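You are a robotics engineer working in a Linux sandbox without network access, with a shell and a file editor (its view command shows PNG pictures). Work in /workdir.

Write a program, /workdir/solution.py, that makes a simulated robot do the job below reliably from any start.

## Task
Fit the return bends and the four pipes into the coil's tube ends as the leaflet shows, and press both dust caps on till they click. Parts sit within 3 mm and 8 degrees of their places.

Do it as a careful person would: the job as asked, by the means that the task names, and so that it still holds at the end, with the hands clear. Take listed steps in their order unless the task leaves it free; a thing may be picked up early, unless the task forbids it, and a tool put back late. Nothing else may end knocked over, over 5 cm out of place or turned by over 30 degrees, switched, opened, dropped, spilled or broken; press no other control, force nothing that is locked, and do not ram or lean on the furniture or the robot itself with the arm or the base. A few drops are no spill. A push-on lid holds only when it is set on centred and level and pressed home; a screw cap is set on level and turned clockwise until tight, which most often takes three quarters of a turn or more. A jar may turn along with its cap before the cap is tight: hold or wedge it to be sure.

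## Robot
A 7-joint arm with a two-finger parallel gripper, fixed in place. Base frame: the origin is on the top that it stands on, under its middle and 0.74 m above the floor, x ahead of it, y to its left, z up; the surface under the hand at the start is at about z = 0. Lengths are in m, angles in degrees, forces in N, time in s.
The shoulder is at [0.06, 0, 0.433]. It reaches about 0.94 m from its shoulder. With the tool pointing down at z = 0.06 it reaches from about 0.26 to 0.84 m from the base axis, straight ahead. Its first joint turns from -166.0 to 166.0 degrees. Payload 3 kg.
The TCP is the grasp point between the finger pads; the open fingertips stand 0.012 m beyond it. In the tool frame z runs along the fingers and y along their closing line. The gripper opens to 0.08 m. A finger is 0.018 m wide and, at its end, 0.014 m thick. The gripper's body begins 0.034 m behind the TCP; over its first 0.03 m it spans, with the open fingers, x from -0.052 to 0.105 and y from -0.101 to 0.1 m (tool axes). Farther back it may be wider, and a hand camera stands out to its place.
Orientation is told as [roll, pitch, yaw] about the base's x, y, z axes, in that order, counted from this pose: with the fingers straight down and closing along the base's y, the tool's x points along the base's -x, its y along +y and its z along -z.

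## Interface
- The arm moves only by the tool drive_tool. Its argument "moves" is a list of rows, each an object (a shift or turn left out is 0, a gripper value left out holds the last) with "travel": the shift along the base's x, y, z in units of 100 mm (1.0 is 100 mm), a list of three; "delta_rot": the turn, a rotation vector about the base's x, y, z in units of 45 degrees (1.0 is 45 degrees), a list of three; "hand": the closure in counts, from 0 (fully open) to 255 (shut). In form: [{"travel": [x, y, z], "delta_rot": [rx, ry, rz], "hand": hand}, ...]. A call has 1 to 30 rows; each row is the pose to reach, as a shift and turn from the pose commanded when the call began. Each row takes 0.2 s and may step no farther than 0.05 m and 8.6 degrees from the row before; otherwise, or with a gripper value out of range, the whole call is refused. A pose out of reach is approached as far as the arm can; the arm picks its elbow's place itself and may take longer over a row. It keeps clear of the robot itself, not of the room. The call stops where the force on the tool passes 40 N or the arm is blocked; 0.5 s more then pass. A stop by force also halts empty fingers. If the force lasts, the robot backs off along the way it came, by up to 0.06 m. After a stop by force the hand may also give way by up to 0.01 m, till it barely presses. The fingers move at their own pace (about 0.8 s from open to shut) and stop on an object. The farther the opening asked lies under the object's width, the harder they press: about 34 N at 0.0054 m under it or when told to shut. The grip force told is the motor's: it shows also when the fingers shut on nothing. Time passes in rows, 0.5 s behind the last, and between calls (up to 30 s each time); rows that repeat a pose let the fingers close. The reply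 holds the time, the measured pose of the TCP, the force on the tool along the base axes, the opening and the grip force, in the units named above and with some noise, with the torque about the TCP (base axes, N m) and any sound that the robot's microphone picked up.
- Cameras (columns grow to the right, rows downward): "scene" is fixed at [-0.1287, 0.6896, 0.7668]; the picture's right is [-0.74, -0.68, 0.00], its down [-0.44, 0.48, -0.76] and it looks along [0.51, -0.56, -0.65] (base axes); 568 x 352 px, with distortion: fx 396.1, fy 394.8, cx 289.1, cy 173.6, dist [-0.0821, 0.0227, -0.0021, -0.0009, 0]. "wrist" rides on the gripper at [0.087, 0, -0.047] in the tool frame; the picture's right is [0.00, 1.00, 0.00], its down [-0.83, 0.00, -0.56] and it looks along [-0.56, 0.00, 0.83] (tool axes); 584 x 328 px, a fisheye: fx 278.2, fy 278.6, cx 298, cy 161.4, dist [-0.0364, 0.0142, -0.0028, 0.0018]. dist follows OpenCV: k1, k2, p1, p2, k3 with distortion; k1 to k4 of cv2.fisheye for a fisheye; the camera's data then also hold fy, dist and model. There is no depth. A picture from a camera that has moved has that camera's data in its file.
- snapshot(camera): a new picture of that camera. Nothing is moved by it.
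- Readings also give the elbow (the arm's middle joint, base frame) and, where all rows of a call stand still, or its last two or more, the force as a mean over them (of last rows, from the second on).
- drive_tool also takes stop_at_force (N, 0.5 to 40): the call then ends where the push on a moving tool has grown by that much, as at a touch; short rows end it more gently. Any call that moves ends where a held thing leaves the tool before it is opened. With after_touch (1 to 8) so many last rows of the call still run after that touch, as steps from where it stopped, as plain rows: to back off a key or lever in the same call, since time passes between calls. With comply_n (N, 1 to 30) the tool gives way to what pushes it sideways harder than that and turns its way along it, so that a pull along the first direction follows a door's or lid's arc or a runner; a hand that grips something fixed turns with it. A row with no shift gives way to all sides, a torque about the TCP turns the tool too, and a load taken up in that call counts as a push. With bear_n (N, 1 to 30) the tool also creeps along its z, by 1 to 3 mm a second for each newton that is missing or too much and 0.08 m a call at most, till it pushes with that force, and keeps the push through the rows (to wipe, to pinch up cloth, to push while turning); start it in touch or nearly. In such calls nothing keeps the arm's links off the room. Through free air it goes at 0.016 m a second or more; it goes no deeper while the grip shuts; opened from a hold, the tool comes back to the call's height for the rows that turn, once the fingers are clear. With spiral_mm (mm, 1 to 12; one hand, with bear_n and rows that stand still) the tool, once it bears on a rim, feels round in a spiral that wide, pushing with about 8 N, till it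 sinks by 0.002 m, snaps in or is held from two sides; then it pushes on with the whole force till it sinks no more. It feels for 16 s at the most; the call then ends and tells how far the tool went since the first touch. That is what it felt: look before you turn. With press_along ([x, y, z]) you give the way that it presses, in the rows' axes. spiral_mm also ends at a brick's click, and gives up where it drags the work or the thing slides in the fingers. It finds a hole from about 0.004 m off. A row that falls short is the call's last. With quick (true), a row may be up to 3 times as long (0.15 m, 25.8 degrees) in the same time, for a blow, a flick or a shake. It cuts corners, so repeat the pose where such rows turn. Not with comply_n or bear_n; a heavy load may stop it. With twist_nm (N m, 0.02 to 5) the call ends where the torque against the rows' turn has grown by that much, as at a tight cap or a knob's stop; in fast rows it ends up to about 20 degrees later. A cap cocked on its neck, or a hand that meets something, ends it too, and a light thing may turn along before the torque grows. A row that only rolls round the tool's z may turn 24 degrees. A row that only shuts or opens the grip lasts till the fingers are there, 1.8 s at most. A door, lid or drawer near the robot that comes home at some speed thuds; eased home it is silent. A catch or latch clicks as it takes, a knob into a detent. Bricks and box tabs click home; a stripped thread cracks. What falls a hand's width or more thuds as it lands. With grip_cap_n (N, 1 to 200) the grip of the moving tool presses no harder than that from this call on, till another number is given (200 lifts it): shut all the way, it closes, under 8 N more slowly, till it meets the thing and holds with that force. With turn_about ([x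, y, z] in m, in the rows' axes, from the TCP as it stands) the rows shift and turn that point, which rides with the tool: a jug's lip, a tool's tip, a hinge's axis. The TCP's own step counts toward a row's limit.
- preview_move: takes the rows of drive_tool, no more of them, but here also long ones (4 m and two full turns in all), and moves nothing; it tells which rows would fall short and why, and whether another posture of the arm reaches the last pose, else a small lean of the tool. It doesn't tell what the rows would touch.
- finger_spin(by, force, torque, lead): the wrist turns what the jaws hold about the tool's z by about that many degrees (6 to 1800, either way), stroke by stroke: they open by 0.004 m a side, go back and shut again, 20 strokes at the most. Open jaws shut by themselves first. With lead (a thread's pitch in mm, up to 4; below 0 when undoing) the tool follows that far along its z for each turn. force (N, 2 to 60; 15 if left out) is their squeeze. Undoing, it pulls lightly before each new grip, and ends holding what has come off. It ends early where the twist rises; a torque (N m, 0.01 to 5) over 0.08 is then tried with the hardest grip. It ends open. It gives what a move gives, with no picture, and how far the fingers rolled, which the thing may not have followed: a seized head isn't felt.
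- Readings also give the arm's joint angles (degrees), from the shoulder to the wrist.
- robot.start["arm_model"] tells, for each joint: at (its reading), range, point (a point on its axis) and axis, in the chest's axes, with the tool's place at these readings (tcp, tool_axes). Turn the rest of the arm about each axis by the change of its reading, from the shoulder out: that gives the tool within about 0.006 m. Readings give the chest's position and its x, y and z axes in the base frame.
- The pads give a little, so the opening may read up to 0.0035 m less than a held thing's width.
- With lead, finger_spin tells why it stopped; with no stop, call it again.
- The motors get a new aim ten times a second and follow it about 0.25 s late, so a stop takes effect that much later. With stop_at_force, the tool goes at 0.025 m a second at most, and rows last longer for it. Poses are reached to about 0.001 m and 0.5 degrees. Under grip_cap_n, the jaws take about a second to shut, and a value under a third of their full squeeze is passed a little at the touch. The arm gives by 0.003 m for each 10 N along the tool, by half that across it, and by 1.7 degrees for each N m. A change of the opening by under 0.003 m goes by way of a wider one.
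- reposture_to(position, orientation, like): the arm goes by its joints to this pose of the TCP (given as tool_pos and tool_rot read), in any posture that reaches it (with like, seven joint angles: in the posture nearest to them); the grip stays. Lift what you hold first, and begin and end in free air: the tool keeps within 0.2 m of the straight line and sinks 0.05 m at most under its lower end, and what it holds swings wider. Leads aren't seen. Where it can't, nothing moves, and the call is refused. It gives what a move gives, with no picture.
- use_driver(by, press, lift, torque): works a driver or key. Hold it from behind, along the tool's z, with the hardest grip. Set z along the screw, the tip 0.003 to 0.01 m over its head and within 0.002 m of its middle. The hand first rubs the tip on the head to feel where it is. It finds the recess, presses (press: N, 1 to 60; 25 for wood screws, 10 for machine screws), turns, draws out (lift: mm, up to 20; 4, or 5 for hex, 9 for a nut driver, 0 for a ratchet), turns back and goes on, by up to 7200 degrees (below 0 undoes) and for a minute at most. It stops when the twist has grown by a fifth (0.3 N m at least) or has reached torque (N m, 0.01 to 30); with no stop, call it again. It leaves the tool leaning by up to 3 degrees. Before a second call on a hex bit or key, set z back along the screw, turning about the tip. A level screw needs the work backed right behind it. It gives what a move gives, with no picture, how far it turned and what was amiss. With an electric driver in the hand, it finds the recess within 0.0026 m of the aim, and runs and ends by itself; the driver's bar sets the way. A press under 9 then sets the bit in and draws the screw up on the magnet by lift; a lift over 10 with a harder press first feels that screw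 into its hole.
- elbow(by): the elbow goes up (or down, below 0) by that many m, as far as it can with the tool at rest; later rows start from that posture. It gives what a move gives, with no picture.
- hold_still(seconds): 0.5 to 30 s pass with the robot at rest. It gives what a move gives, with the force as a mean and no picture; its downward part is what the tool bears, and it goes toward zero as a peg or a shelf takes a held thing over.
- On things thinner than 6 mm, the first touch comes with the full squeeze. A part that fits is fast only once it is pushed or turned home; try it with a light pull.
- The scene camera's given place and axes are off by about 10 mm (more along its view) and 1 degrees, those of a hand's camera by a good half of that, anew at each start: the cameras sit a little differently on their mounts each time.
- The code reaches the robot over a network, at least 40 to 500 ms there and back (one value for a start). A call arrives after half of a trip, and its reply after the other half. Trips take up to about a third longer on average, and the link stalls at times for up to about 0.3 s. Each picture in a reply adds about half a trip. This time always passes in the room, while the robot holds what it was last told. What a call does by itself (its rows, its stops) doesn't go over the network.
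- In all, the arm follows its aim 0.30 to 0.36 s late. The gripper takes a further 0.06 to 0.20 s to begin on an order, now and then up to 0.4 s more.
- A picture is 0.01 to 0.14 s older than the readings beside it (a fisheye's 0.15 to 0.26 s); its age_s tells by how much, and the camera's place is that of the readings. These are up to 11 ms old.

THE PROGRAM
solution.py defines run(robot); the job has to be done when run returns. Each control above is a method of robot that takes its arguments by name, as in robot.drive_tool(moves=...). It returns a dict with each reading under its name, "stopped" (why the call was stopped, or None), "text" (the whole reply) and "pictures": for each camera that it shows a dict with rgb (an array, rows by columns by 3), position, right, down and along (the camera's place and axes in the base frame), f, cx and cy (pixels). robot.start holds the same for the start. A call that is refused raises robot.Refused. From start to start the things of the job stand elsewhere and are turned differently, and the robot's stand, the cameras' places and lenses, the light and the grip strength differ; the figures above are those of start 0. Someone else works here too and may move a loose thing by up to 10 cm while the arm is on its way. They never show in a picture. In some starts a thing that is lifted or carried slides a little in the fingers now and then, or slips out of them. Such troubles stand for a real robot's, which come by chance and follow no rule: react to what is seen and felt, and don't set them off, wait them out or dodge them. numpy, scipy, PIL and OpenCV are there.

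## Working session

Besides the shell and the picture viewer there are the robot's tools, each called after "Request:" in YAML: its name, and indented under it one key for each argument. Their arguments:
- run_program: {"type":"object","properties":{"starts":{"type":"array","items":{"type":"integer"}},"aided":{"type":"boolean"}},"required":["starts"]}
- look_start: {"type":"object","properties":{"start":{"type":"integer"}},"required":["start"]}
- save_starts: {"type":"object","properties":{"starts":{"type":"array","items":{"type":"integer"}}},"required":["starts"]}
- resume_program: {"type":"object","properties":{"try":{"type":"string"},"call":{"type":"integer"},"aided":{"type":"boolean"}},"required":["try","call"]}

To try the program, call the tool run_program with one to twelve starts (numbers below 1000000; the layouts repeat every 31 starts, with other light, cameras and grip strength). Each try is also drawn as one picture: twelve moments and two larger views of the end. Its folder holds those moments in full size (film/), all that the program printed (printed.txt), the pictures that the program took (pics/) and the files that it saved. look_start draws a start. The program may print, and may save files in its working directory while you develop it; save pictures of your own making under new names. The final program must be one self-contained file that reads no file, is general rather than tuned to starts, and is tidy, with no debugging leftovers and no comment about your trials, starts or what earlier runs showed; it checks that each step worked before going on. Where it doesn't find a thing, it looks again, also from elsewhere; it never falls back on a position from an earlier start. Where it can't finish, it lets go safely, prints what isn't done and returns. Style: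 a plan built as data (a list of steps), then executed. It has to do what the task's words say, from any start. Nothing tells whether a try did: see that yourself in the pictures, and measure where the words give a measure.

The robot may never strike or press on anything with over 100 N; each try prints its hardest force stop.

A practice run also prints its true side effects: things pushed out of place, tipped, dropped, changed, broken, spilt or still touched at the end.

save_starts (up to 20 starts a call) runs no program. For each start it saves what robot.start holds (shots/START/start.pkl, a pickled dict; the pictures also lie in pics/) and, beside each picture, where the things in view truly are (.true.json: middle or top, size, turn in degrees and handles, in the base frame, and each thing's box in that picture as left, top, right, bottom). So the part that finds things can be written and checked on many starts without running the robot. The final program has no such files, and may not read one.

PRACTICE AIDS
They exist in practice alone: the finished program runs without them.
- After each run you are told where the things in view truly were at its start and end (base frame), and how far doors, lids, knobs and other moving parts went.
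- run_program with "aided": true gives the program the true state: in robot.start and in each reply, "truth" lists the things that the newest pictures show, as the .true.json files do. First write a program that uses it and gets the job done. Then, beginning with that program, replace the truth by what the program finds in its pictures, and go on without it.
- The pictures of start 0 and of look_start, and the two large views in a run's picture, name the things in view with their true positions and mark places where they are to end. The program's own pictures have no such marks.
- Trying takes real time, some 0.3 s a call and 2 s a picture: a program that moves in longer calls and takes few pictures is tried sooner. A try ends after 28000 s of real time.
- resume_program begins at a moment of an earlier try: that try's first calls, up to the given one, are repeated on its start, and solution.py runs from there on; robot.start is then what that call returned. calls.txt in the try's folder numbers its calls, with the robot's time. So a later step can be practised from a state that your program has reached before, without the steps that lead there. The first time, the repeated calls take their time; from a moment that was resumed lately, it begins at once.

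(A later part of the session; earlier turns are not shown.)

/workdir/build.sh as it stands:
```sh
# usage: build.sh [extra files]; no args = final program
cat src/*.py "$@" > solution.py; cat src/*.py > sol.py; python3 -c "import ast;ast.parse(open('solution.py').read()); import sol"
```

Request:
run_program:
  starts: [156,160,166,164]

```text
start 156: the program ran to its end; ended at 1223 s after 734 calls; force stops 0; side effects: none; picture: runs/049_start156/film.png
truly, at the start (base frame, m): thin inlet pipe middle [0.728, 0.233, 0.044], turned -135.0 degrees; outlet pipe middle [0.764, 0.198, 0.039], turned -135.0 degrees; thin inlet pipe middle [0.191, -0.304, 0.044], turned -135.0 degrees; outlet pipe middle [0.226, -0.339, 0.039], turned -135.0 degrees; return bend middle [0.529, -0.036, 0.022], turned -54.0 degrees; return bend middle [0.187, -0.438, 0.022], turned 13.0 degrees; return bend middle [0.327, 0.066, 0.022], turned 14.0 degrees; return bend middle [0.283, -0.023, 0.006], turned -84.0 degrees; return bend middle [0.492, 0.153, 0.027], turned 100.0 degrees; return bend middle [0.128, -0.284, 0.022], turned 117.0 degrees; return bend middle [0.39, 0.258, 0.022], turned 58.0 degrees; return bend middle [0.266, -0.199, 0.015], turned 144.0 degrees; return bend middle [0.627, 0.058, 0.022], turned 30.0 degrees; return bend middle [0.44, -0.119, 0.022], turned 73.0 degrees; dust cap middle [0.729, 0.296, 0.008], turned -67.0 degrees; dust cap middle [0.333, -0.227, 0.008], turned 26.0 degrees
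truly, at the end (base frame, m): thin inlet pipe middle [0.544, 0.139, 0.1], turned -135.0 degrees; outlet pipe middle [0.305, -0.139, 0.095], turned -75.0 degrees; thin inlet pipe middle [0.297, -0.108, 0.1], turned -135.0 degrees; outlet pipe middle [0.552, 0.108, 0.095], turned -75.0 degrees; return bend middle [0.383, -0.06, 0.084], turned -135.0 degrees; return bend middle [0.473, 0.03, 0.084], turned 45.0 degrees; return bend middle [0.33, -0.074, 0.084], turned -136.0 degrees; return bend middle [0.465, 0.06, 0.084], turned 45.0 degrees; return bend middle [0.413, -0.011, 0.084], turned 105.0 degrees; return bend middle [0.338, -0.105, 0.084], turned -135.0 degrees; return bend middle [0.518, 0.074, 0.084], turned 45.0 degrees; return bend middle [0.51, 0.105, 0.084], turned 45.0 degrees; return bend middle [0.375, -0.03, 0.084], turned 46.0 degrees; return bend middle [0.436, 0.011, 0.084], turned 106.0 degrees; dust cap middle [0.552, 0.108, 0.124], turned -66.0 degrees; dust cap middle [0.305, -0.139, 0.124], turned 27.0 degrees
('All the parts are in their places, and both caps have clicked.',)

start 160: the program ran to its end; ended at 1200 s after 716 calls; force stops 0; side effects: none; picture: runs/049_start160/film.png
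truly, at the start (base frame, m): thin inlet pipe middle [0.35, 0.58, 0.044], turned -90.0 degrees; outlet pipe middle [0.4, 0.58, 0.039], turned -90.0 degrees; thin inlet pipe middle [0.35, -0.18, 0.044], turned -90.0 degrees; outlet pipe middle [0.4, -0.18, 0.039], turned -90.0 degrees; return bend middle [0.311, 0.714, 0.022], turned 127.0 degrees; return bend middle [0.194, -0.228, 0.022], turned -165.0 degrees; return bend middle [0.161, 0.399, 0.022], turned 162.0 degrees; return bend middle [0.214, 0.034, 0.022], turned 49.0 degrees; return bend middle [0.17, 0.589, 0.022], turned 7.0 degrees; return bend middle [0.455, -0.207, 0.022], turned -48.0 degrees; return bend middle [0.142, 0.307, 0.022], turned 126.0 degrees; return bend middle [0.451, 0.092, 0.022], turned 121.0 degrees; return bend middle [0.219, 0.484, 0.022], turned -99.0 degrees; return bend middle [0.395, 0.026, 0.022], turned -67.0 degrees; dust cap middle [0.413, 0.21, 0.008], turned -25.0 degrees; dust cap middle [0.207, -0.13, 0.008], turned -176.0 degrees
truly, at the end (base frame, m): thin inlet pipe middle [0.286, 0.383, 0.1], turned -90.0 degrees; outlet pipe middle [0.314, 0.018, 0.095], turned -90.0 degrees; thin inlet pipe middle [0.286, 0.033, 0.1], turned -30.0 degrees; outlet pipe middle [0.313, 0.367, 0.095], turned -87.0 degrees; return bend middle [0.314, 0.319, 0.084], turned 90.0 degrees; return bend middle [0.286, 0.081, 0.084], turned -90.0 degrees; return bend middle [0.314, 0.129, 0.084], turned 90.0 degrees; return bend middle [0.286, 0.335, 0.084], turned 90.0 degrees; return bend middle [0.286, 0.145, 0.084], turned -90.0 degrees; return bend middle [0.3, 0.184, 0.084], turned -30.0 degrees; return bend middle [0.3, 0.216, 0.084], turned 150.0 degrees; return bend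 middle [0.286, 0.272, 0.084], turned -90.0 degrees; return bend middle [0.314, 0.255, 0.084], turned -90.0 degrees; return bend middle [0.314, 0.065, 0.084], turned -90.0 degrees; dust cap middle [0.313, 0.367, 0.124], turned -29.0 degrees; dust cap middle [0.314, 0.018, 0.124], turned -171.0 degrees
('All the parts are in their places, and both caps have clicked.',)

start 166: the program ran to its end; ended at 1325 s after 750 calls; force stops 0; side effects: none; picture: runs/049_start166/film.png
truly, at the start (base frame, m): thin inlet pipe middle [0.764, 0.339, 0.044], turned -135.0 degrees; outlet pipe middle [0.799, 0.304, 0.039], turned -135.0 degrees; thin inlet pipe middle [0.226, -0.198, 0.044], turned -135.0 degrees; outlet pipe middle [0.262, -0.233, 0.039], turned -135.0 degrees; return bend middle [0.507, 0.427, 0.022], turned 2.0 degrees; return bend middle [0.241, 0.002, 0.006], turned 63.0 degrees; return bend middle [0.517, 0.318, 0.022], turned 129.0 degrees; return bend middle [0.495, -0.042, 0.022], turned 67.0 degrees; return bend middle [0.557, 0.129, 0.027], turned 87.0 degrees; return bend middle [0.273, -0.383, 0.022], turned 142.0 degrees; return bend middle [0.65, 0.153, 0.022], turned -2.0 degrees; return bend middle [0.529, 0.036, 0.022], turned -164.0 degrees; return bend middle [0.719, 0.387, 0.022], turned 80.0 degrees; return bend middle [0.173, -0.057, 0.022], turned -105.0 degrees; dust cap middle [0.466, 0.29, 0.008], turned 53.0 degrees; dust cap middle [0.38, 0.155, 0.008], turned -115.0 degrees
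truly, at the end (base frame, m): thin inlet pipe middle [0.579, 0.245, 0.1], turned 133.0 degrees; outlet pipe middle [0.34, -0.033, 0.095], turned -15.0 degrees; thin inlet pipe middle [0.332, -0.002, 0.1], turned -74.0 degrees; outlet pipe middle [0.587, 0.214, 0.095], turned -75.0 degrees; return bend middle [0.553, 0.18, 0.084], turned 45.0 degrees; return bend middle [0.545, 0.211, 0.084], turned -135.0 degrees; return bend middle [0.419, 0.046, 0.084], turned -135.0 degrees; return bend middle [0.471, 0.117, 0.084], turned 105.0 degrees; return bend middle [0.374, 0.001, 0.084], turned -135.0 degrees; return bend middle [0.366, 0.031, 0.084], turned -135.0 degrees; return bend middle [0.509, 0.135, 0.084], turned 45.0 degrees; return bend middle [0.448, 0.095, 0.084], turned -75.0 degrees; return bend middle [0.5, 0.166, 0.084], turned 45.0 degrees; return bend middle [0.411, 0.077, 0.084], turned -135.0 degrees; dust cap middle [0.587, 0.214, 0.124], turned 141.0 degrees; dust cap middle [0.34, -0.033, 0.124], turned 62.0 degrees
('All the parts are in their places, and both caps have clicked.',)

start 164: the program ran to its end; ended at 2406 s after 1226 calls; force stops 0; side effects: none; picture: runs/049_start164/film.png
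truly, at the start (base frame, m): thin inlet pipe middle [0.35, 0.13, 0.044], turned -90.0 degrees; outlet pipe middle [0.4, 0.13, 0.039], turned -90.0 degrees; thin inlet pipe middle [0.35, -0.63, 0.044], turned -90.0 degrees; outlet pipe middle [0.4, -0.63, 0.039], turned -90.0 degrees; return bend middle [0.196, 0.156, 0.022], turned 75.0 degrees; return bend middle [0.151, -0.573, 0.022], turned 56.0 degrees; return bend middle [0.375, 0.222, 0.022], turned 122.0 degrees; return bend middle [0.222, -0.38, 0.006], turned -85.0 degrees; return bend middle [0.214, -0.165, 0.006], turned -103.0 degrees; return bend middle [0.38, -0.753, 0.022], turned -30.0 degrees; return bend middle [0.2, -0.098, 0.022], turned 136.0 degrees; return bend middle [0.188, -0.654, 0.022], turned 177.0 degrees; return bend middle [0.445, -0.303, 0.022], turned -3.0 degrees; return bend middle [0.381, -0.695, 0.022], turned -111.0 degrees; dust cap middle [0.388, -0.305, 0.008], turned 102.0 degrees; dust cap middle [0.454, -0.721, 0.008], turned 24.0 degrees
truly, at the end (base frame, m): thin inlet pipe middle [0.286, -0.067, 0.1], turned 89.0 degrees; outlet pipe middle [0.314, -0.433, 0.095], turned -30.0 degrees; thin inlet pipe middle [0.286, -0.416, 0.1], turned -90.0 degrees; outlet pipe middle [0.314, -0.083, 0.095], turned -90.0 degrees; return bend middle [0.286, -0.179, 0.084], turned -90.0 degrees; return bend middle [0.314, -0.194, 0.084], turned 90.0 degrees; return bend middle [0.314, -0.321, 0.084], turned 90.0 degrees; return bend middle [0.286, -0.306, 0.084], turned 90.0 degrees; return bend middle [0.286, -0.115, 0.084], turned -90.0 degrees; return bend middle [0.314, -0.131, 0.084], turned -90.0 degrees; return bend middle [0.286, -0.369, 0.084], turned -90.0 degrees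; return bend middle [0.3, -0.234, 0.084], turned 150.0 degrees; return bend middle [0.3, -0.266, 0.084], turned -30.0 degrees; return bend middle [0.314, -0.385, 0.084], turned -90.0 degrees; dust cap middle [0.314, -0.433, 0.124], turned -72.0 degrees; dust cap middle [0.314, -0.083, 0.124], turned 177.0 degrees
('All the parts are in their places, and both caps have clicked.',)
```

```bash
cd /workdir; cp -r src src_049; for s in 156 160 166; do echo "#### $s"; grep -E '>>|!|left the|end cpu' runs/049_start$s/log.txt | cut -c1-170; done; echo "#### 164"; cut -c1-170 runs/049_start164/log.txt | grep -v 'TOUCH'
```

```text
#### 156
 159 c104 p23 !posture [ -10.   44.   42.  141.   21.  -18. -157.] [-8.7, 42.8, 39.2, 142.2, 12.3, -17.9, -148.7]
 161 c106 p24 >> one return bend had to be moved first
 167 c107 p24 !posture [  10.   30.   19.  139.    7.  -10. -129.] [9.4, 30.8, 23.0, 138.1, 23.0, -9.7, -142.8]
 352 c291 p36 !posture [ 57.  29. -23. 169.  15. -11. -83.] [58.5, 29.6, -27.9, 169.4, 4.1, -11.6, -75.4]
 443 c392 p42 !posture [-42.  25.  -1. 166.  -1.  -7. -97.] [-41.5, 24.7, -5.1, 165.8, -13.3, -6.8, -87.8]
 475 c426 p43 >> the return bend does not go down all the way
 756 c733 p75 >> All the parts are in their places, and both caps have clicked.
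 757 c734 p75 end cpu 117
#### 160
 143 c113 p24 >> one return bend had to be moved first
 474 c451 p45   . reposture_to the held thing left the tool; the commanded pose is now the measured one []  [-0.3, -0.4, 0.4] [-29.8, 13.4, 11.1, 152.0, 29.8, 42.0, -166.
 474 c451 p45 >> the outlet pipe slipped out of the fingers
 719 c715 p72 >> All the parts are in their places, and both caps have clicked.
 721 c716 p72 end cpu 100
#### 166
 158 c118 p24 >> one return bend had to be moved first
 193 c141 p28 >> the fingers did not get hold of the return bend
 506 c464 p51 !posture [ 42.  13.   2. 155. -10. -10.  16.] [35.7, 13.0, 14.2, 155.1, 15.1, -9.9, -5.3]
 507 c465 p51 !posture [ 73.  26. -20. 158.   2. -14.  78.] [70.4, 25.7, -15.1, 157.6, 11.1, -13.4, 70.3]
 511 c471 p53 >> one return bend had to be moved first
 768 c749 p79 >> All the parts are in their places, and both caps have clicked.
 769 c750 p79 end cpu 111
#### 164
  45 c35 p10 !posture [ -58.   26.  -19.  127.   18.  -12. -144.] [-58.3, 25.7, -17.1, 126.0, 26.4, -11.7, -152.4]
 122 c72 p20 == bend across the rows 1  [-0.1    0.152  0.023] t0 cost 4.3 3.7 0.3 w12 [ 2.  0. 44.] tilt29 DETOUR [-0.21 -0.22  0.  ] t0
 166 c113 p24 >> one return bend had to be moved first
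 188 c122 p27 == bend across the rows 1  [-0.086  0.085  0.006] t90 cost 14.5 6.1 0.2 w52 [ 1. 10. 15.] tilt83 DETOUR [-0.18 -0.18  0.01] t90
 203 c136 p28 >> the fingers did not get hold of the return bend
 222 c148 p31 == bend across the rows 1  [ 0.144 -0.054  0.023] t0 cost 1.0 0.4 0.2 w12 [ 0.  0. 40.] tilt0 
 262 c177 p33 == bend across the rows 2  [-0.215 -0.222  0.023] t0 cost 0.0 0.3 0.3 w44 [ 0.  0. 26.] tilt0 
 286 c200 p34   press False 11.2
 287 c201 p34 >> the return bend does not go down all the way
 336 c241 p40 == bend across the rows 2  [-0.112 -0.404  0.023] t0 cost 0.1 0.2 0.2 w44 [ 0.  0. 26.] tilt0 
 374 c276 p42 == back-row bend 1  [ 0.08  -0.446  0.023] t0 cost 1.0 0.7 0.1 w12 [ 0.  0. 40.] tilt0 
 413 c311 p44 == back-row bend 2  [0.075 0.472 0.023] t0 cost 1.0 0.2 0.0 w12 [ 0.  0. 40.] tilt0 
 453 c345 p46 == back-row bend 3  [-0.149 -0.323  0.023] t0 cost 1.0 0.1 0.4 w12 [ 0.  0. 40.] tilt0 
 494 c381 p48 == back-row bend 4  [ 0.078 -0.503  0.023] t0 cost 1.7 1.4 1.4 w12 [-1.  0. 40.] tilt30 
 555 c429 p50 == front-row bend 1  [-0.209 -0.217  0.023] t0 cost 0.5 0.3 0.2 w44 [ 0.  0. 30.] tilt0 
 580 c457 p52 == front-row bend 2  [-0.079 -0.13   0.006] t90 cost 3.3 0.3 4.3 w44 [ 0. 10. 24.] tilt75 
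 609 c489 p54 == front-row bend 3  [-0.103  0.406  0.023] t0 cost 0.9 4.0 3.0 w44 [-0. -2. 30.] tilt20 
 638 c520 p55   press False 11.3
 640 c521 p55 >> the return bend does not go down all the way
 688 c561 p61 == front-row bend 3  [-0.197 -0.216  0.023] t0 cost 0.5 0.2 2.9 w44 [ 0.  0. 30.] tilt0 
 727 c594 p63 == front-row bend 4  [-0.146  0.017  0.006] t90 cost 14.6 1.1 0.2 w44 [ 0. 10. 13.] tilt105 DETOUR [-0.18 -0.2   0.01] t90
 764 c635 p67 >> one return bend had to be moved first
 769 c635 p67 == front-row bend 4  [-0.197 -0.216  0.006] t90 cost 7.6 0.4 0.5 w44 [ 0. 10. 22.] tilt50 DETOUR [-0.   -0.17  0.07] t0
 784 c649 p68   . reposture_to the held thing left the tool; the commanded pose is now the measured one []  [-0.2, -0.2, -0.1] [-98.3, 42.1, 15.5, 113.4, 22.2, 61.9, -62.
 784 c649 p68 >> the return bend slipped out of the fingers
 798 c660 p71 == front-row bend 4  [-0.083 -0.323  0.006] t90 cost 7.8 1.4 0.4 w44 [ 0.  8. 22.] tilt80 DETOUR [-0.   -0.17  0.07] t0
 825 c688 p72   press True -5.3
 836 c700 p75 >> one return bend had to be moved first
 837 c700 p75 == front-row bend 4  [-0.    -0.175  0.084] t3 cost 1.2 0.2 1.6 w44 [ 0.  2. 30.] tilt20 
 858 c724 p76   press False 10.2
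 860 c725 p76 >> the return bend does not go down all the way
 909 c768 p82 == front-row bend 4  [-0.195 -0.215  0.023] t0 cost 1.0 0.5 1.9 w44 [-0. -2. 30.] tilt20 
 948 c800 p83   . drive_tool stopped in row 4: it sank and bears again, or is held from two sides; the commanded pose is now the measured one []  [0.0, 0.0, 0.5] [-28.4, 
 948 c800 p83   press False 8.2
 950 c801 p83 >> the return bend does not go down all the way
1005 c846 p89 == front-row bend 4  [-0.198 -0.214  0.023] t0 cost 0.6 0.3 3.2 w44 [ 0.  0. 30.] tilt0 
1023 c865 p90 !posture [-90.  11. -17. 163.  25.  -9.   8.] [-89.5, 11.0, -20.5, 163.7, 16.1, -9.0, 14.8]
1024 c866 p90 !posture [-92.   8. -20. 167.  28. -12.   5.] [-86.8, 7.8, -27.4, 167.7, 19.2, -11.7, 11.2]
1029 c871 p90   . reposture_to the held thing left the tool; the commanded pose is now the measured one [] thud [0.5, -0.5, 0.1] [-22.7, 9.4, -37.3, 171.3, 56.1, -1.9, -4
1029 c871 p90 >> the return bend slipped out of the fingers
1046 c883 p93 == front-row bend 4  [-0.295 -0.084  0.006] t90 cost 8.8 0.7 0.2 w44 [ 0. 10. 22.] tilt50 DETOUR [-0.   -0.17  0.07] t0
1087 c926 p97 >> one return bend had to be moved first
1089 c926 p97 == front-row bend 4  [ 0.    -0.175  0.084] t1 cost 0.6 0.1 3.4 w44 [ 0.  0. 30.] tilt0 
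1125 c966 p99 == right outlet pipe  [0.1   0.38  0.042] t0 cost 0.1 0.2 0.2 w16 [ 0.  0. 52.] tilt0 
1158 c1001 p101 == left outlet pipe  [ 0.1   -0.38   0.042] t0 cost 0.7 0.2 0.5 w16 [ 1.  1. 52.] tilt30 
1233 c1039 p103 == right inlet pipe  [ 0.05  -0.38   0.033] t0 cost 0.4 0.2 1.5 w12 [-1.  0. 44.] tilt15 
1263 c1069 p105 == left inlet pipe  [0.05  0.38  0.033] t0 cost 0.0 0.4 3.7 w12 [ 0.  0. 44.] tilt0 
1317 c1125 p113 == right dust cap  [ 0.088 -0.056  0.008] t0 cost 0.4 0.6 0.3 w21 [ 1. -0. 15.] tilt15 
1348 c1154 p114   . drive_tool  [] snap [1.6, -2.6, 2.9] [-77.6, 27.8, 17.9, 137.7, 31.0, 9.8, -92.5]
1351 c1156 p114   press True 0.4
1356 c1161 p115 == left dust cap  [ 0.152 -0.472  0.008] t0 cost 1.3 1.8 0.2 w21 [-3.  1. 17.] tilt30 
1397 c1199 p116   . drive_tool  [] snap [-0.5, -0.5, 3.0] [-14.5, 12.2, -8.8, 159.1, 31.2, 38.4, 6.5]
1398 c1200 p116   press True 0.9
1422 c1225 p123 >> All the parts are in their places, and both caps have clicked.
1423 c1226 p123 end cpu 204
```

```bash
cd /workdir; sh build.sh; awk 'length>120' solution.py | wc -l; grep -nE 'open\(|pickle|truth' solution.py; md5sum solution.py
```

```text
0
e1c87bee2ed34ee137607b44816b44e2  solution.py
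```

Request:
run_program:
  starts: [167,168,169,170,171,172,173,174,175,176,177,178]

```text
start 167: the program ran to its end; ended at 1631 s after 1013 calls; force stops 0; side effects: none; picture: runs/050_start167/film.png
truly, at the start (base frame, m): thin inlet pipe middle [0.35, 0.68, 0.044], turned -90.0 degrees; outlet pipe middle [0.4, 0.68, 0.039], turned -90.0 degrees; thin inlet pipe middle [0.35, -0.08, 0.044], turned -90.0 degrees; outlet pipe middle [0.4, -0.08, 0.039], turned -90.0 degrees; return bend middle [0.219, 0.574, 0.006], turned -157.0 degrees; return bend middle [0.47, 0.068, 0.022], turned -55.0 degrees; return bend middle [0.188, 0.292, 0.022], turned -109.0 degrees; return bend middle [0.429, 0.164, 0.022], turned 75.0 degrees; return bend middle [0.381, 0.47, 0.022], turned -99.0 degrees; return bend middle [0.393, 0.336, 0.022], turned 96.0 degrees; return bend middle [0.378, 0.77, 0.022], turned 41.0 degrees; return bend middle [0.386, 0.111, 0.022], turned -103.0 degrees; return bend middle [0.375, 0.402, 0.006], turned -90.0 degrees; return bend middle [0.248, 0.073, 0.027], turned -123.0 degrees; dust cap middle [0.161, 0.664, 0.008], turned 106.0 degrees; dust cap middle [0.447, -0.18, 0.008], turned -58.0 degrees
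truly, at the end (base frame, m): thin inlet pipe middle [0.286, 0.133, 0.1], turned -150.0 degrees; outlet pipe middle [0.314, 0.118, 0.095], turned 30.0 degrees; thin inlet pipe middle [0.286, 0.483, 0.1], turned -30.0 degrees; outlet pipe middle [0.313, 0.467, 0.095], turned -30.0 degrees; return bend middle [0.286, 0.371, 0.084], turned 90.0 degrees; return bend middle [0.314, 0.356, 0.084], turned 90.0 degrees; return bend middle [0.286, 0.435, 0.084], turned 90.0 degrees; return bend middle [0.286, 0.181, 0.084], turned -90.0 degrees; return bend middle [0.286, 0.244, 0.084], turned -90.0 degrees; return bend middle [0.314, 0.419, 0.084], turned 90.0 degrees; return bend middle [0.314, 0.165, 0.084], turned -90.0 degrees; return bend middle [0.3, 0.316, 0.084], turned -30.0 degrees; return bend middle [0.314, 0.229, 0.084], turned 90.0 degrees; return bend middle [0.3, 0.284, 0.084], turned -30.0 degrees; dust cap middle [0.314, 0.118, 0.124], turned 101.0 degrees; dust cap middle [0.313, 0.467, 0.124], turned -59.0 degrees
one return bend had to be moved first
one return bend had to be moved first
one return bend had to be moved first
the return bend slipped out of the fingers
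the return bend does not go down all the way
one return bend had to be moved first
the return bend does not go down all the way
All the parts are in their places, and both caps have clicked.

start 168: the program ran to its end; ended at 1116 s after 693 calls; force stops 0; side effects: none; picture: runs/050_start168/film.png
truly, at the start (base frame, m): thin inlet pipe middle [0.35, 0.13, 0.044], turned -90.0 degrees; outlet pipe middle [0.4, 0.13, 0.039], turned -90.0 degrees; thin inlet pipe middle [0.35, -0.63, 0.044], turned -90.0 degrees; outlet pipe middle [0.4, -0.63, 0.039], turned -90.0 degrees; return bend middle [0.378, -0.173, 0.006], turned -79.0 degrees; return bend middle [0.226, -0.297, 0.026], turned -8.0 degrees; return bend middle [0.423, -0.069, 0.022], turned -173.0 degrees; return bend middle [0.351, -0.339, 0.03], turned 92.0 degrees; return bend middle [0.302, 0.226, 0.022], turned 28.0 degrees; return bend middle [0.445, -0.309, 0.022], turned 73.0 degrees; return bend middle [0.182, -0.098, 0.022], turned 67.0 degrees; return bend middle [0.43, -0.703, 0.022], turned 136.0 degrees; return bend middle [0.398, 0.217, 0.022], turned -67.0 degrees; return bend middle [0.149, -0.505, 0.022], turned 80.0 degrees; dust cap middle [0.435, -0.187, 0.008], turned -140.0 degrees; dust cap middle [0.205, -0.583, 0.008], turned 2.0 degrees
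truly, at the end (base frame, m): thin inlet pipe middle [0.286, -0.417, 0.1], turned -90.0 degrees; outlet pipe middle [0.314, -0.433, 0.095], turned -30.0 degrees; thin inlet pipe middle [0.286, -0.067, 0.1], turned 90.0 degrees; outlet pipe middle [0.314, -0.083, 0.095], turned -90.0 degrees; return bend middle [0.286, -0.305, 0.084], turned -90.0 degrees; return bend middle [0.3, -0.266, 0.084], turned -30.0 degrees; return bend middle [0.314, -0.385, 0.084], turned 90.0 degrees; return bend middle [0.3, -0.234, 0.084], turned -30.0 degrees; return bend middle [0.286, -0.179, 0.084], turned 90.0 degrees; return bend middle [0.286, -0.369, 0.084], turned -90.0 degrees; return bend middle [0.286, -0.115, 0.084], turned 91.0 degrees; return bend middle [0.314, -0.322, 0.084], turned 90.0 degrees; return bend middle [0.314, -0.131, 0.084], turned 90.0 degrees; return bend middle [0.314, -0.194, 0.084], turned 90.0 degrees; dust cap middle [0.314, -0.083, 0.124], turned -168.0 degrees; dust cap middle [0.314, -0.433, 0.124], turned -1.0 degrees
one return bend had to be moved first
All the parts are in their places, and both caps have clicked.

start 169: the program ran to its end; ended at 1408 s after 784 calls; force stops 0; side effects: none; picture: runs/050_start169/film.png
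truly, at the start (base frame, m): thin inlet pipe middle [0.3, 0.58, 0.044], turned -90.0 degrees; outlet pipe middle [0.35, 0.58, 0.039], turned -90.0 degrees; thin inlet pipe middle [0.3, -0.18, 0.044], turned -90.0 degrees; outlet pipe middle [0.35, -0.18, 0.039], turned -90.0 degrees; return bend middle [0.388, 0.32, 0.022], turned 144.0 degrees; return bend middle [0.201, 0.076, 0.03], turned -73.0 degrees; return bend middle [0.179, 0.275, 0.026], turned 9.0 degrees; return bend middle [0.4, 0.26, 0.022], turned -70.0 degrees; return bend middle [0.357, 0.381, 0.022], turned 61.0 degrees; return bend middle [0.377, 0.087, 0.022], turned -132.0 degrees; return bend middle [0.129, 0.659, 0.022], turned -122.0 degrees; return bend middle [0.212, -0.201, 0.022], turned 145.0 degrees; return bend middle [0.179, 0.408, 0.026], turned -177.0 degrees; return bend middle [0.338, 0.023, 0.006], turned 13.0 degrees; dust cap middle [0.092, 0.519, 0.008], turned 135.0 degrees; dust cap middle [0.392, 0.004, 0.008], turned -162.0 degrees
truly, at the end (base frame, m): thin inlet pipe middle [0.236, 0.034, 0.1], turned -90.0 degrees; outlet pipe middle [0.264, 0.367, 0.095], turned -30.0 degrees; thin inlet pipe middle [0.236, 0.383, 0.1], turned -90.0 degrees; outlet pipe middle [0.264, 0.017, 0.095], turned -90.0 degrees; return bend middle [0.236, 0.271, 0.084], turned -90.0 degrees; return bend middle [0.236, 0.081, 0.084], turned -89.0 degrees; return bend middle [0.25, 0.216, 0.084], turned -30.0 degrees; return bend middle [0.236, 0.145, 0.084], turned -90.0 degrees; return bend middle [0.264, 0.256, 0.084], turned 90.0 degrees; return bend middle [0.264, 0.319, 0.084], turned -90.0 degrees; return bend middle [0.264, 0.065, 0.084], turned -90.0 degrees; return bend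 middle [0.25, 0.184, 0.084], turned 150.0 degrees; return bend middle [0.264, 0.129, 0.084], turned -90.0 degrees; return bend middle [0.236, 0.335, 0.084], turned 90.0 degrees; dust cap middle [0.264, 0.017, 0.124], turned 138.0 degrees; dust cap middle [0.264, 0.367, 0.124], turned -72.0 degrees
one return bend had to be moved first
one return bend had to be moved first
one return bend had to be moved first
All the parts are in their places, and both caps have clicked.

start 170: the program ran to its end; ended at 2358 s after 1419 calls; force stops 1, the hardest at 40 N; side effects: none; picture: runs/050_start170/film.png
truly, at the start (base frame, m): thin inlet pipe middle [0.35, 0.13, 0.044], turned -90.0 degrees; outlet pipe middle [0.4, 0.13, 0.039], turned -90.0 degrees; thin inlet pipe middle [0.35, -0.63, 0.044], turned -90.0 degrees; outlet pipe middle [0.4, -0.63, 0.039], turned -90.0 degrees; return bend middle [0.18, 0.004, 0.022], turned 131.0 degrees; return bend middle [0.418, -0.335, 0.022], turned 178.0 degrees; return bend middle [0.245, -0.157, 0.027], turned -54.0 degrees; return bend middle [0.284, -0.584, 0.022], turned -1.0 degrees; return bend middle [0.366, -0.139, 0.022], turned 99.0 degrees; return bend middle [0.426, -0.711, 0.022], turned -129.0 degrees; return bend middle [0.342, 0.224, 0.022], turned 62.0 degrees; return bend middle [0.152, -0.469, 0.022], turned 59.0 degrees; return bend middle [0.184, -0.211, 0.022], turned 68.0 degrees; return bend middle [0.159, -0.582, 0.022], turned 82.0 degrees; dust cap middle [0.281, 0.132, 0.008], turned -4.0 degrees; dust cap middle [0.222, -0.546, 0.008], turned -101.0 degrees
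truly, at the end (base frame, m): thin inlet pipe middle [0.286, -0.067, 0.1], turned 90.0 degrees; outlet pipe middle [0.314, -0.432, 0.095], turned -30.0 degrees; thin inlet pipe middle [0.286, -0.417, 0.1], turned -90.0 degrees; outlet pipe middle [0.314, -0.083, 0.095], turned -91.0 degrees; return bend middle [0.286, -0.115, 0.084], turned -89.0 degrees; return bend middle [0.314, -0.385, 0.084], turned 90.0 degrees; return bend middle [0.314, -0.131, 0.084], turned 90.0 degrees; return bend middle [0.286, -0.179, 0.084], turned 90.0 degrees; return bend middle [0.3, -0.266, 0.084], turned -30.0 degrees; return bend middle [0.286, -0.369, 0.084], turned -90.0 degrees; return bend middle [0.314, -0.194, 0.084], turned -90.0 degrees; return bend middle [0.314, -0.321, 0.084], turned 90.0 degrees; return bend middle [0.3, -0.234, 0.084], turned 150.0 degrees; return bend middle [0.286, -0.306, 0.084], turned -90.0 degrees; dust cap middle [0.314, -0.432, 0.124], turned -5.0 degrees; dust cap middle [0.314, -0.083, 0.124], turned 11.0 degrees
the return bend slipped out of the fingers
one return bend had to be moved first
the return bend slipped out of the fingers
the return bend slipped out of the fingers
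one return bend had to be moved first
one return bend had to be moved first
one return bend had to be moved first
the return bend does not go down all the way
one return bend had to be moved first
one return bend had to be moved first
the return bend does not go down all the way
the return bend does not go down all the way
one return bend had to be moved first
All the parts are in their places, and both caps have clicked.

start 171: the program ran to its end; ended at 1384 s after 824 calls; force stops 0; side effects: none; picture: runs/050_start171/film.png
truly, at the start (base frame, m): thin inlet pipe middle [0.622, 0.127, 0.044], turned -135.0 degrees; outlet pipe middle [0.658, 0.092, 0.039], turned -135.0 degrees; thin inlet pipe middle [0.085, -0.41, 0.044], turned -135.0 degrees; outlet pipe middle [0.12, -0.446, 0.039], turned -135.0 degrees; return bend middle [0.26, 0.136, 0.022], turned 118.0 degrees; return bend middle [0.175, -0.31, 0.022], turned 120.0 degrees; return bend middle [0.426, 0.175, 0.022], turned 135.0 degrees; return bend middle [0.113, -0.543, 0.022], turned 57.0 degrees; return bend middle [0.373, 0.038, 0.027], turned -44.0 degrees; return bend middle [0.323, -0.272, 0.022], turned -116.0 degrees; return bend middle [0.734, 0.125, 0.022], turned 3.0 degrees; return bend middle [0.255, -0.32, 0.022], turned 54.0 degrees; return bend middle [0.49, -0.079, 0.022], turned -104.0 degrees; return bend middle [0.008, -0.211, 0.022], turned -44.0 degrees; dust cap middle [0.532, 0.253, 0.008], turned -15.0 degrees; dust cap middle [0.047, -0.462, 0.008], turned 11.0 degrees
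truly, at the end (base frame, m): thin inlet pipe middle [0.191, -0.214, 0.1], turned 105.0 degrees; outlet pipe middle [0.446, 0.002, 0.095], turned 45.0 degrees; thin inlet pipe middle [0.438, 0.033, 0.1], turned -105.0 degrees; outlet pipe middle [0.199, -0.245, 0.095], turned -135.0 degrees; return bend middle [0.359, -0.046, 0.084], turned 45.0 degrees; return bend middle [0.232, -0.211, 0.084], turned -135.0 degrees; return bend middle [0.269, -0.136, 0.084], turned 45.0 degrees; return bend middle [0.404, -0.001, 0.084], turned 45.0 degrees; return bend middle [0.367, -0.077, 0.084], turned -135.0 degrees; return bend middle [0.329, -0.095, 0.084], turned -75.0 degrees; return bend middle [0.412, -0.032, 0.084], turned -135.0 degrees; return bend middle [0.224, -0.181, 0.084], turned 45.0 degrees; return bend middle [0.307, -0.117, 0.084], turned -75.0 degrees; return bend middle [0.277, -0.166, 0.084], turned -135.0 degrees; dust cap middle [0.446, 0.002, 0.124], turned -90.0 degrees; dust cap middle [0.199, -0.245, 0.124], turned 14.0 degrees
the return bend slipped out of the fingers
the return bend does not go down all the way
the outlet pipe slipped out of the fingers
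one outlet pipe had to be moved first
the dust cap slipped out of the fingers
one dust cap had to be pushed into the open
one dust cap had to be moved first
All the parts are in their places, and both caps have clicked.

start 172: the program ran to its end; ended at 1609 s after 990 calls; force stops 0; side effects: none; picture: runs/050_start172/film.png
truly, at the start (base frame, m): thin inlet pipe middle [0.3, 0.68, 0.044], turned -90.0 degrees; outlet pipe middle [0.35, 0.68, 0.039], turned -90.0 degrees; thin inlet pipe middle [0.3, -0.08, 0.044], turned -90.0 degrees; outlet pipe middle [0.35, -0.08, 0.039], turned -90.0 degrees; return bend middle [0.314, 0.423, 0.027], turned -17.0 degrees; return bend middle [0.336, -0.156, 0.022], turned -53.0 degrees; return bend middle [0.213, 0.668, 0.022], turned -176.0 degrees; return bend middle [0.361, 0.261, 0.022], turned -102.0 degrees; return bend middle [0.351, 0.778, 0.022], turned 143.0 degrees; return bend middle [0.345, 0.161, 0.022], turned 99.0 degrees; return bend middle [0.171, 0.76, 0.022], turned 131.0 degrees; return bend middle [0.19, 0.1, 0.027], turned 154.0 degrees; return bend middle [0.05, 0.601, 0.022], turned 180.0 degrees; return bend middle [0.43, 0.377, 0.022], turned 85.0 degrees; dust cap middle [0.401, 0.638, 0.008], turned 16.0 degrees; dust cap middle [0.25, -0.088, 0.008], turned -133.0 degrees
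truly, at the end (base frame, m): thin inlet pipe middle [0.236, 0.133, 0.1], turned -150.0 degrees; outlet pipe middle [0.264, 0.467, 0.095], turned -30.0 degrees; thin inlet pipe middle [0.236, 0.483, 0.1], turned 119.0 degrees; outlet pipe middle [0.264, 0.117, 0.095], turned -90.0 degrees; return bend middle [0.25, 0.284, 0.084], turned 150.0 degrees; return bend middle [0.264, 0.229, 0.084], turned 90.0 degrees; return bend middle [0.264, 0.356, 0.084], turned -90.0 degrees; return bend middle [0.236, 0.435, 0.084], turned -90.0 degrees; return bend middle [0.264, 0.165, 0.084], turned -90.0 degrees; return bend middle [0.25, 0.316, 0.084], turned 150.0 degrees; return bend middle [0.236, 0.181, 0.084], turned -90.0 degrees; return bend middle [0.264, 0.419, 0.084], turned -90.0 degrees; return bend middle [0.236, 0.371, 0.084], turned 89.0 degrees; return bend middle [0.236, 0.244, 0.084], turned 90.0 degrees; dust cap middle [0.264, 0.467, 0.124], turned 48.0 degrees; dust cap middle [0.264, 0.117, 0.124], turned -163.0 degrees
the arm would fall short of the return bend
the arm would fall short of the return bend
one return bend had to be moved first
one dust cap had to be moved first
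the return bend slipped out of the fingers
the return bend slipped out of the fingers
one return bend had to be moved first
the return bend does not go down all the way
one return bend had to be moved first
the thin inlet pipe slipped out of the fingers
one thin inlet pipe had to be moved first
All the parts are in their places, and both caps have clicked.

start 173: the program ran to its end; ended at 951 s after 631 calls; force stops 0; side effects: none; picture: runs/050_start173/film.png
truly, at the start (base frame, m): thin inlet pipe middle [0.297, 0.198, 0.044], turned -45.0 degrees; outlet pipe middle [0.332, 0.233, 0.039], turned -45.0 degrees; thin inlet pipe middle [0.834, -0.339, 0.044], turned -45.0 degrees; outlet pipe middle [0.87, -0.304, 0.039], turned -45.0 degrees; return bend middle [0.207, -0.016, 0.022], turned 84.0 degrees; return bend middle [0.576, -0.256, 0.026], turned 46.0 degrees; return bend middle [0.308, -0.209, 0.022], turned 42.0 degrees; return bend middle [0.572, 0.047, 0.022], turned 53.0 degrees; return bend middle [0.493, 0.087, 0.022], turned 66.0 degrees; return bend middle [0.776, -0.349, 0.022], turned 168.0 degrees; return bend middle [0.223, 0.163, 0.022], turned -125.0 degrees; return bend middle [0.587, -0.027, 0.022], turned -133.0 degrees; return bend middle [0.365, 0.075, 0.022], turned -175.0 degrees; return bend middle [0.708, -0.135, 0.022], turned 28.0 degrees; dust cap middle [0.373, -0.182, 0.008], turned -126.0 degrees; dust cap middle [0.717, -0.429, 0.008], turned -82.0 degrees
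truly, at the end (base frame, m): thin inlet pipe middle [0.391, 0.013, 0.1], turned -45.0 degrees; outlet pipe middle [0.422, 0.022, 0.095], turned 15.0 degrees; thin inlet pipe middle [0.638, -0.234, 0.1], turned -14.0 degrees; outlet pipe middle [0.669, -0.225, 0.095], turned 15.0 degrees; return bend middle [0.605, -0.2, 0.084], turned -46.0 degrees; return bend middle [0.47, -0.065, 0.084], turned -45.0 degrees; return bend middle [0.519, -0.095, 0.084], turned 14.0 degrees; return bend middle [0.56, -0.155, 0.084], turned 135.0 degrees; return bend middle [0.501, -0.057, 0.084], turned 135.0 degrees; return bend middle [0.425, -0.02, 0.084], turned -45.0 degrees; return bend middle [0.541, -0.117, 0.084], turned -165.0 degrees; return bend middle [0.456, -0.012, 0.084], turned -45.0 degrees; return bend middle [0.591, -0.147, 0.084], turned 135.0 degrees; return bend middle [0.635, -0.192, 0.084], turned -45.0 degrees; dust cap middle [0.669, -0.225, 0.124], turned -135.0 degrees; dust cap middle [0.422, 0.022, 0.124], turned 98.0 degrees
All the parts are in their places, and both caps have clicked.

start 174: the program ran to its end; ended at 933 s after 550 calls; force stops 0; side effects: none; picture: runs/050_start174/film.png
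truly, at the start (base frame, m): thin inlet pipe middle [0.693, 0.198, 0.044], turned -135.0 degrees; outlet pipe middle [0.728, 0.162, 0.039], turned -135.0 degrees; thin inlet pipe middle [0.155, -0.339, 0.044], turned -135.0 degrees; outlet pipe middle [0.191, -0.375, 0.039], turned -135.0 degrees; return bend middle [0.464, -0.062, 0.026], turned 146.0 degrees; return bend middle [0.516, -0.096, 0.022], turned 58.0 degrees; return bend middle [0.623, 0.314, 0.022], turned 15.0 degrees; return bend middle [0.193, -0.473, 0.022], turned -172.0 degrees; return bend middle [0.563, 0.265, 0.022], turned -68.0 degrees; return bend middle [0.086, -0.252, 0.022], turned -128.0 degrees; return bend middle [0.352, 0.206, 0.022], turned -68.0 degrees; return bend middle [0.216, -0.009, 0.022], turned 103.0 degrees; return bend middle [0.708, 0.306, 0.022], turned 36.0 degrees; return bend middle [0.4, -0.193, 0.022], turned -163.0 degrees; dust cap middle [0.817, 0.246, 0.008], turned -145.0 degrees; dust cap middle [0.261, -0.033, 0.008], turned 43.0 degrees
truly, at the end (base frame, m): thin inlet pipe middle [0.508, 0.103, 0.1], turned -135.0 degrees; outlet pipe middle [0.516, 0.073, 0.095], turned -75.0 degrees; thin inlet pipe middle [0.261, -0.143, 0.1], turned -105.0 degrees; outlet pipe middle [0.27, -0.174, 0.095], turned -135.0 degrees; return bend middle [0.348, -0.096, 0.084], turned -135.0 degrees; return bend middle [0.43, 0.025, 0.084], turned 45.0 degrees; return bend middle [0.34, -0.065, 0.084], turned 45.0 degrees; return bend middle [0.303, -0.14, 0.084], turned 45.0 degrees; return bend middle [0.438, -0.006, 0.084], turned -135.0 degrees; return bend middle [0.295, -0.11, 0.084], turned -135.0 degrees; return bend middle [0.483, 0.039, 0.084], turned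 -135.0 degrees; return bend middle [0.378, -0.047, 0.084], turned 105.0 degrees; return bend middle [0.474, 0.07, 0.084], turned -135.0 degrees; return bend middle [0.4, -0.024, 0.084], turned -75.0 degrees; dust cap middle [0.27, -0.174, 0.124], turned -24.0 degrees; dust cap middle [0.516, 0.073, 0.124], turned 41.0 degrees
All the parts are in their places, and both caps have clicked.

start 175: the program ran to its end; ended at 1308 s after 760 calls; force stops 0; side effects: none; picture: runs/050_start175/film.png
truly, at the start (base frame, m): thin inlet pipe middle [0.02, 0.3, 0.044], turned 0.0 degrees; outlet pipe middle [0.02, 0.35, 0.039], turned 0.0 degrees; thin inlet pipe middle [0.78, 0.3, 0.044], turned 0.0 degrees; outlet pipe middle [0.78, 0.35, 0.039], turned 0.0 degrees; return bend middle [0.265, 0.348, 0.022], turned -3.0 degrees; return bend middle [0.554, 0.377, 0.022], turned 122.0 degrees; return bend middle [0.401, 0.165, 0.022], turned -30.0 degrees; return bend middle [0.405, 0.369, 0.022], turned 135.0 degrees; return bend middle [0.269, 0.132, 0.022], turned -107.0 degrees; return bend middle [0.843, 0.121, 0.022], turned 122.0 degrees; return bend middle [0.218, 0.115, 0.022], turned -141.0 degrees; return bend middle [0.47, 0.353, 0.022], turned -26.0 degrees; return bend middle [0.217, 0.395, 0.022], turned -9.0 degrees; return bend middle [0.869, 0.193, 0.022], turned 170.0 degrees; dust cap middle [-0.081, 0.368, 0.008], turned -162.0 degrees; dust cap middle [0.573, 0.107, 0.008], turned 2.0 degrees
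truly, at the end (base frame, m): thin inlet pipe middle [0.218, 0.236, 0.1], turned -30.0 degrees; outlet pipe middle [0.583, 0.264, 0.095], turned -120.0 degrees; thin inlet pipe middle [0.567, 0.236, 0.1], turned -3.0 degrees; outlet pipe middle [0.233, 0.264, 0.095], turned 180.0 degrees; return bend middle [0.329, 0.236, 0.084], turned -180.0 degrees; return bend middle [0.344, 0.264, 0.084], turned 180.0 degrees; return bend middle [0.416, 0.25, 0.084], turned 60.0 degrees; return bend middle [0.384, 0.25, 0.084], turned -119.0 degrees; return bend middle [0.472, 0.263, 0.084], turned -180.0 degrees; return bend middle [0.455, 0.236, 0.084], turned -180.0 degrees; return bend middle [0.535, 0.263, 0.084], turned 180.0 degrees; return bend middle [0.519, 0.236, 0.084], turned 180.0 degrees; return bend middle [0.265, 0.236, 0.084], turned 0.0 degrees; return bend middle [0.281, 0.264, 0.084], turned 0.0 degrees; dust cap middle [0.583, 0.264, 0.124], turned -166.0 degrees; dust cap middle [0.233, 0.264, 0.124], turned 8.0 degrees
the arm found no way
the return bend slipped out of the fingers
one return bend had to be moved first
All the parts are in their places, and both caps have clicked.

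start 176: the program ran to its end; ended at 964 s after 621 calls; force stops 0; side effects: none; picture: runs/050_start176/film.png
truly, at the start (base frame, m): thin inlet pipe middle [0.35, 0.13, 0.044], turned -90.0 degrees; outlet pipe middle [0.4, 0.13, 0.039], turned -90.0 degrees; thin inlet pipe middle [0.35, -0.63, 0.044], turned -90.0 degrees; outlet pipe middle [0.4, -0.63, 0.039], turned -90.0 degrees; return bend middle [0.135, -0.252, 0.022], turned 133.0 degrees; return bend middle [0.175, -0.653, 0.022], turned -34.0 degrees; return bend middle [0.217, 0.129, 0.022], turned 25.0 degrees; return bend middle [0.242, -0.324, 0.027], turned 121.0 degrees; return bend middle [0.408, -0.232, 0.022], turned -35.0 degrees; return bend middle [0.152, -0.59, 0.022], turned 3.0 degrees; return bend middle [0.427, -0.13, 0.022], turned 155.0 degrees; return bend middle [0.453, -0.609, 0.022], turned -26.0 degrees; return bend middle [0.258, 0.217, 0.022], turned -40.0 degrees; return bend middle [0.439, -0.28, 0.022], turned 161.0 degrees; dust cap middle [0.384, -0.033, 0.008], turned -180.0 degrees; dust cap middle [0.409, -0.407, 0.008], turned 118.0 degrees
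truly, at the end (base frame, m): thin inlet pipe middle [0.286, -0.067, 0.1], turned 90.0 degrees; outlet pipe middle [0.314, -0.433, 0.095], turned -30.0 degrees; thin inlet pipe middle [0.286, -0.417, 0.1], turned -90.0 degrees; outlet pipe middle [0.314, -0.083, 0.095], turned -90.0 degrees; return bend middle [0.3, -0.234, 0.084], turned 150.0 degrees; return bend middle [0.286, -0.306, 0.084], turned -90.0 degrees; return bend middle [0.286, -0.115, 0.084], turned 90.0 degrees; return bend middle [0.3, -0.266, 0.084], turned 150.0 degrees; return bend middle [0.314, -0.322, 0.084], turned -90.0 degrees; return bend middle [0.286, -0.369, 0.084], turned 90.0 degrees; return bend middle [0.314, -0.131, 0.084], turned 90.0 degrees; return bend middle [0.314, -0.385, 0.084], turned -90.0 degrees; return bend middle [0.286, -0.179, 0.084], turned -90.0 degrees; return bend middle [0.314, -0.194, 0.084], turned 90.0 degrees; dust cap middle [0.314, -0.433, 0.124], turned -178.0 degrees; dust cap middle [0.314, -0.083, 0.124], turned 114.0 degrees
All the parts are in their places, and both caps have clicked.

start 177: the program ran to its end; ended at 1278 s after 703 calls; force stops 0; side effects: none; picture: runs/050_start177/film.png
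truly, at the start (base frame, m): thin inlet pipe middle [0.83, -0.35, 0.044], turned -180.0 degrees; outlet pipe middle [0.83, -0.4, 0.039], turned -180.0 degrees; thin inlet pipe middle [0.07, -0.35, 0.044], turned -180.0 degrees; outlet pipe middle [0.07, -0.4, 0.039], turned -180.0 degrees; return bend middle [0.439, -0.338, 0.03], turned 173.0 degrees; return bend middle [0.43, -0.443, 0.022], turned -146.0 degrees; return bend middle [0.847, -0.157, 0.022], turned 88.0 degrees; return bend middle [-0.019, -0.418, 0.022], turned -165.0 degrees; return bend middle [0.58, -0.442, 0.022], turned -70.0 degrees; return bend middle [0.009, -0.358, 0.022], turned -162.0 degrees; return bend middle [0.635, -0.428, 0.022], turned 98.0 degrees; return bend middle [0.278, -0.211, 0.022], turned -111.0 degrees; return bend middle [0.549, -0.181, 0.022], turned 5.0 degrees; return bend middle [0.418, -0.223, 0.022], turned 179.0 degrees; dust cap middle [0.67, -0.374, 0.008], turned -124.0 degrees; dust cap middle [0.123, -0.21, 0.008], turned -19.0 degrees
truly, at the end (base frame, m): thin inlet pipe middle [0.283, -0.286, 0.1], turned 60.0 degrees; outlet pipe middle [0.268, -0.314, 0.095], turned -119.0 degrees; thin inlet pipe middle [0.633, -0.286, 0.1], turned 71.0 degrees; outlet pipe middle [0.617, -0.314, 0.095], turned -121.0 degrees; return bend middle [0.331, -0.286, 0.084], turned -180.0 degrees; return bend middle [0.395, -0.286, 0.084], turned -180.0 degrees; return bend middle [0.585, -0.286, 0.084], turned 0.0 degrees; return bend middle [0.434, -0.3, 0.084], turned -120.0 degrees; return bend middle [0.378, -0.314, 0.084], turned 0.0 degrees; return bend middle [0.315, -0.314, 0.084], turned 0.0 degrees; return bend middle [0.569, -0.314, 0.084], turned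 180.0 degrees; return bend middle [0.506, -0.314, 0.084], turned -180.0 degrees; return bend middle [0.466, -0.3, 0.084], turned 60.0 degrees; return bend middle [0.521, -0.286, 0.084], turned -180.0 degrees; dust cap middle [0.268, -0.314, 0.124], turned -125.0 degrees; dust cap middle [0.617, -0.314, 0.124], turned -103.0 degrees
one return bend had to be moved first
the thin inlet pipe slipped out of the fingers
one thin inlet pipe had to be moved first
All the parts are in their places, and both caps have clicked.

start 178: the program ran to its end; ended at 2927 s after 1622 calls; force stops 0; side effects: none; picture: runs/050_start178/film.png
truly, at the start (base frame, m): thin inlet pipe middle [0.156, 0.339, 0.044], turned -45.0 degrees; outlet pipe middle [0.191, 0.375, 0.039], turned -45.0 degrees; thin inlet pipe middle [0.693, -0.198, 0.044], turned -45.0 degrees; outlet pipe middle [0.728, -0.163, 0.039], turned -45.0 degrees; return bend middle [0.202, -0.031, 0.022], turned 6.0 degrees; return bend middle [0.471, 0.092, 0.022], turned 59.0 degrees; return bend middle [0.421, 0.129, 0.022], turned -40.0 degrees; return bend middle [0.776, -0.266, 0.022], turned -157.0 degrees; return bend middle [0.424, 0.196, 0.022], turned 132.0 degrees; return bend middle [0.514, 0.061, 0.022], turned -59.0 degrees; return bend middle [0.1, 0.315, 0.022], turned 47.0 degrees; return bend middle [0.602, 0.012, 0.022], turned 53.0 degrees; return bend middle [0.023, 0.39, 0.022], turned 29.0 degrees; return bend middle [0.552, -0.039, 0.027], turned -147.0 degrees; dust cap middle [0.267, 0.002, 0.008], turned -153.0 degrees; dust cap middle [0.674, -0.272, 0.008], turned 64.0 degrees
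truly, at the end (base frame, m): thin inlet pipe middle [0.156, 0.339, 0.044], turned -45.0 degrees; outlet pipe middle [0.191, 0.375, 0.039], turned -45.0 degrees; thin inlet pipe middle [0.693, -0.198, 0.044], turned -45.0 degrees; outlet pipe middle [0.728, -0.163, 0.039], turned -45.0 degrees; return bend middle [0.494, -0.05, 0.084], turned -45.0 degrees; return bend middle [0.359, 0.084, 0.084], turned -45.0 degrees; return bend middle [0.329, 0.076, 0.084], turned -45.0 degrees; return bend middle [0.464, -0.059, 0.084], turned -45.0 degrees; return bend middle [0.314, 0.129, 0.084], turned -45.0 degrees; return bend middle [0.453, 0.107, 0.006], turned -118.0 degrees; return bend middle [0.377, 0.047, 0.084], turned 15.0 degrees; return bend middle [0.449, -0.006, 0.084], turned -45.0 degrees; return bend middle [0.418, -0.014, 0.084], turned 134.0 degrees; return bend middle [0.4, 0.024, 0.084], turned -165.0 degrees; dust cap middle [0.267, 0.002, 0.008], turned -153.0 degrees; dust cap middle [0.674, -0.272, 0.008], turned 64.0 degrees
the return bend does not go down all the way
the return bend does not go down all the way
the return bend slipped out of the fingers
the fingers did not get hold of the return bend
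the fingers did not get hold of the return bend
the fingers did not get hold of the return bend
the fingers did not get hold of the return bend
the return bend slipped out of the fingers
the fingers did not get hold of the return bend
the fingers did not get hold of the return bend
the fingers did not get hold of the return bend
the fingers did not get hold of the return bend
the fingers did not get hold of the return bend
the fingers did not get hold of the return bend
the fingers did not get hold of the return bend
one return bend had to be moved first
the fingers did not get hold of the return bend
one return bend had to be moved first
one return bend had to be moved first
no return bend is to be had
no return bend is to be had
no return bend is to be had
no return bend is to be had
no return bend is to be had
no return bend is to be had
no return bend is to be had
no return bend is to be had
no return bend is to be had
no return bend is to be had
no return bend is to be had
no return bend is to be had
no return bend is to be had
no return bend is to be had
no return bend is to be had
no return bend is to be had
no return bend is to be had
the arm found no way
no return bend is to be had
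no return bend is to be had
Not done (no return bend is to be had): fit the front-row bend 4; fit the right outlet pipe; fit the left outlet pipe; fit the right inlet pipe; fit the left inlet pipe; check the bends and the pipes; press on the right dust cap; press on the left dust cap; check the piped coil
```

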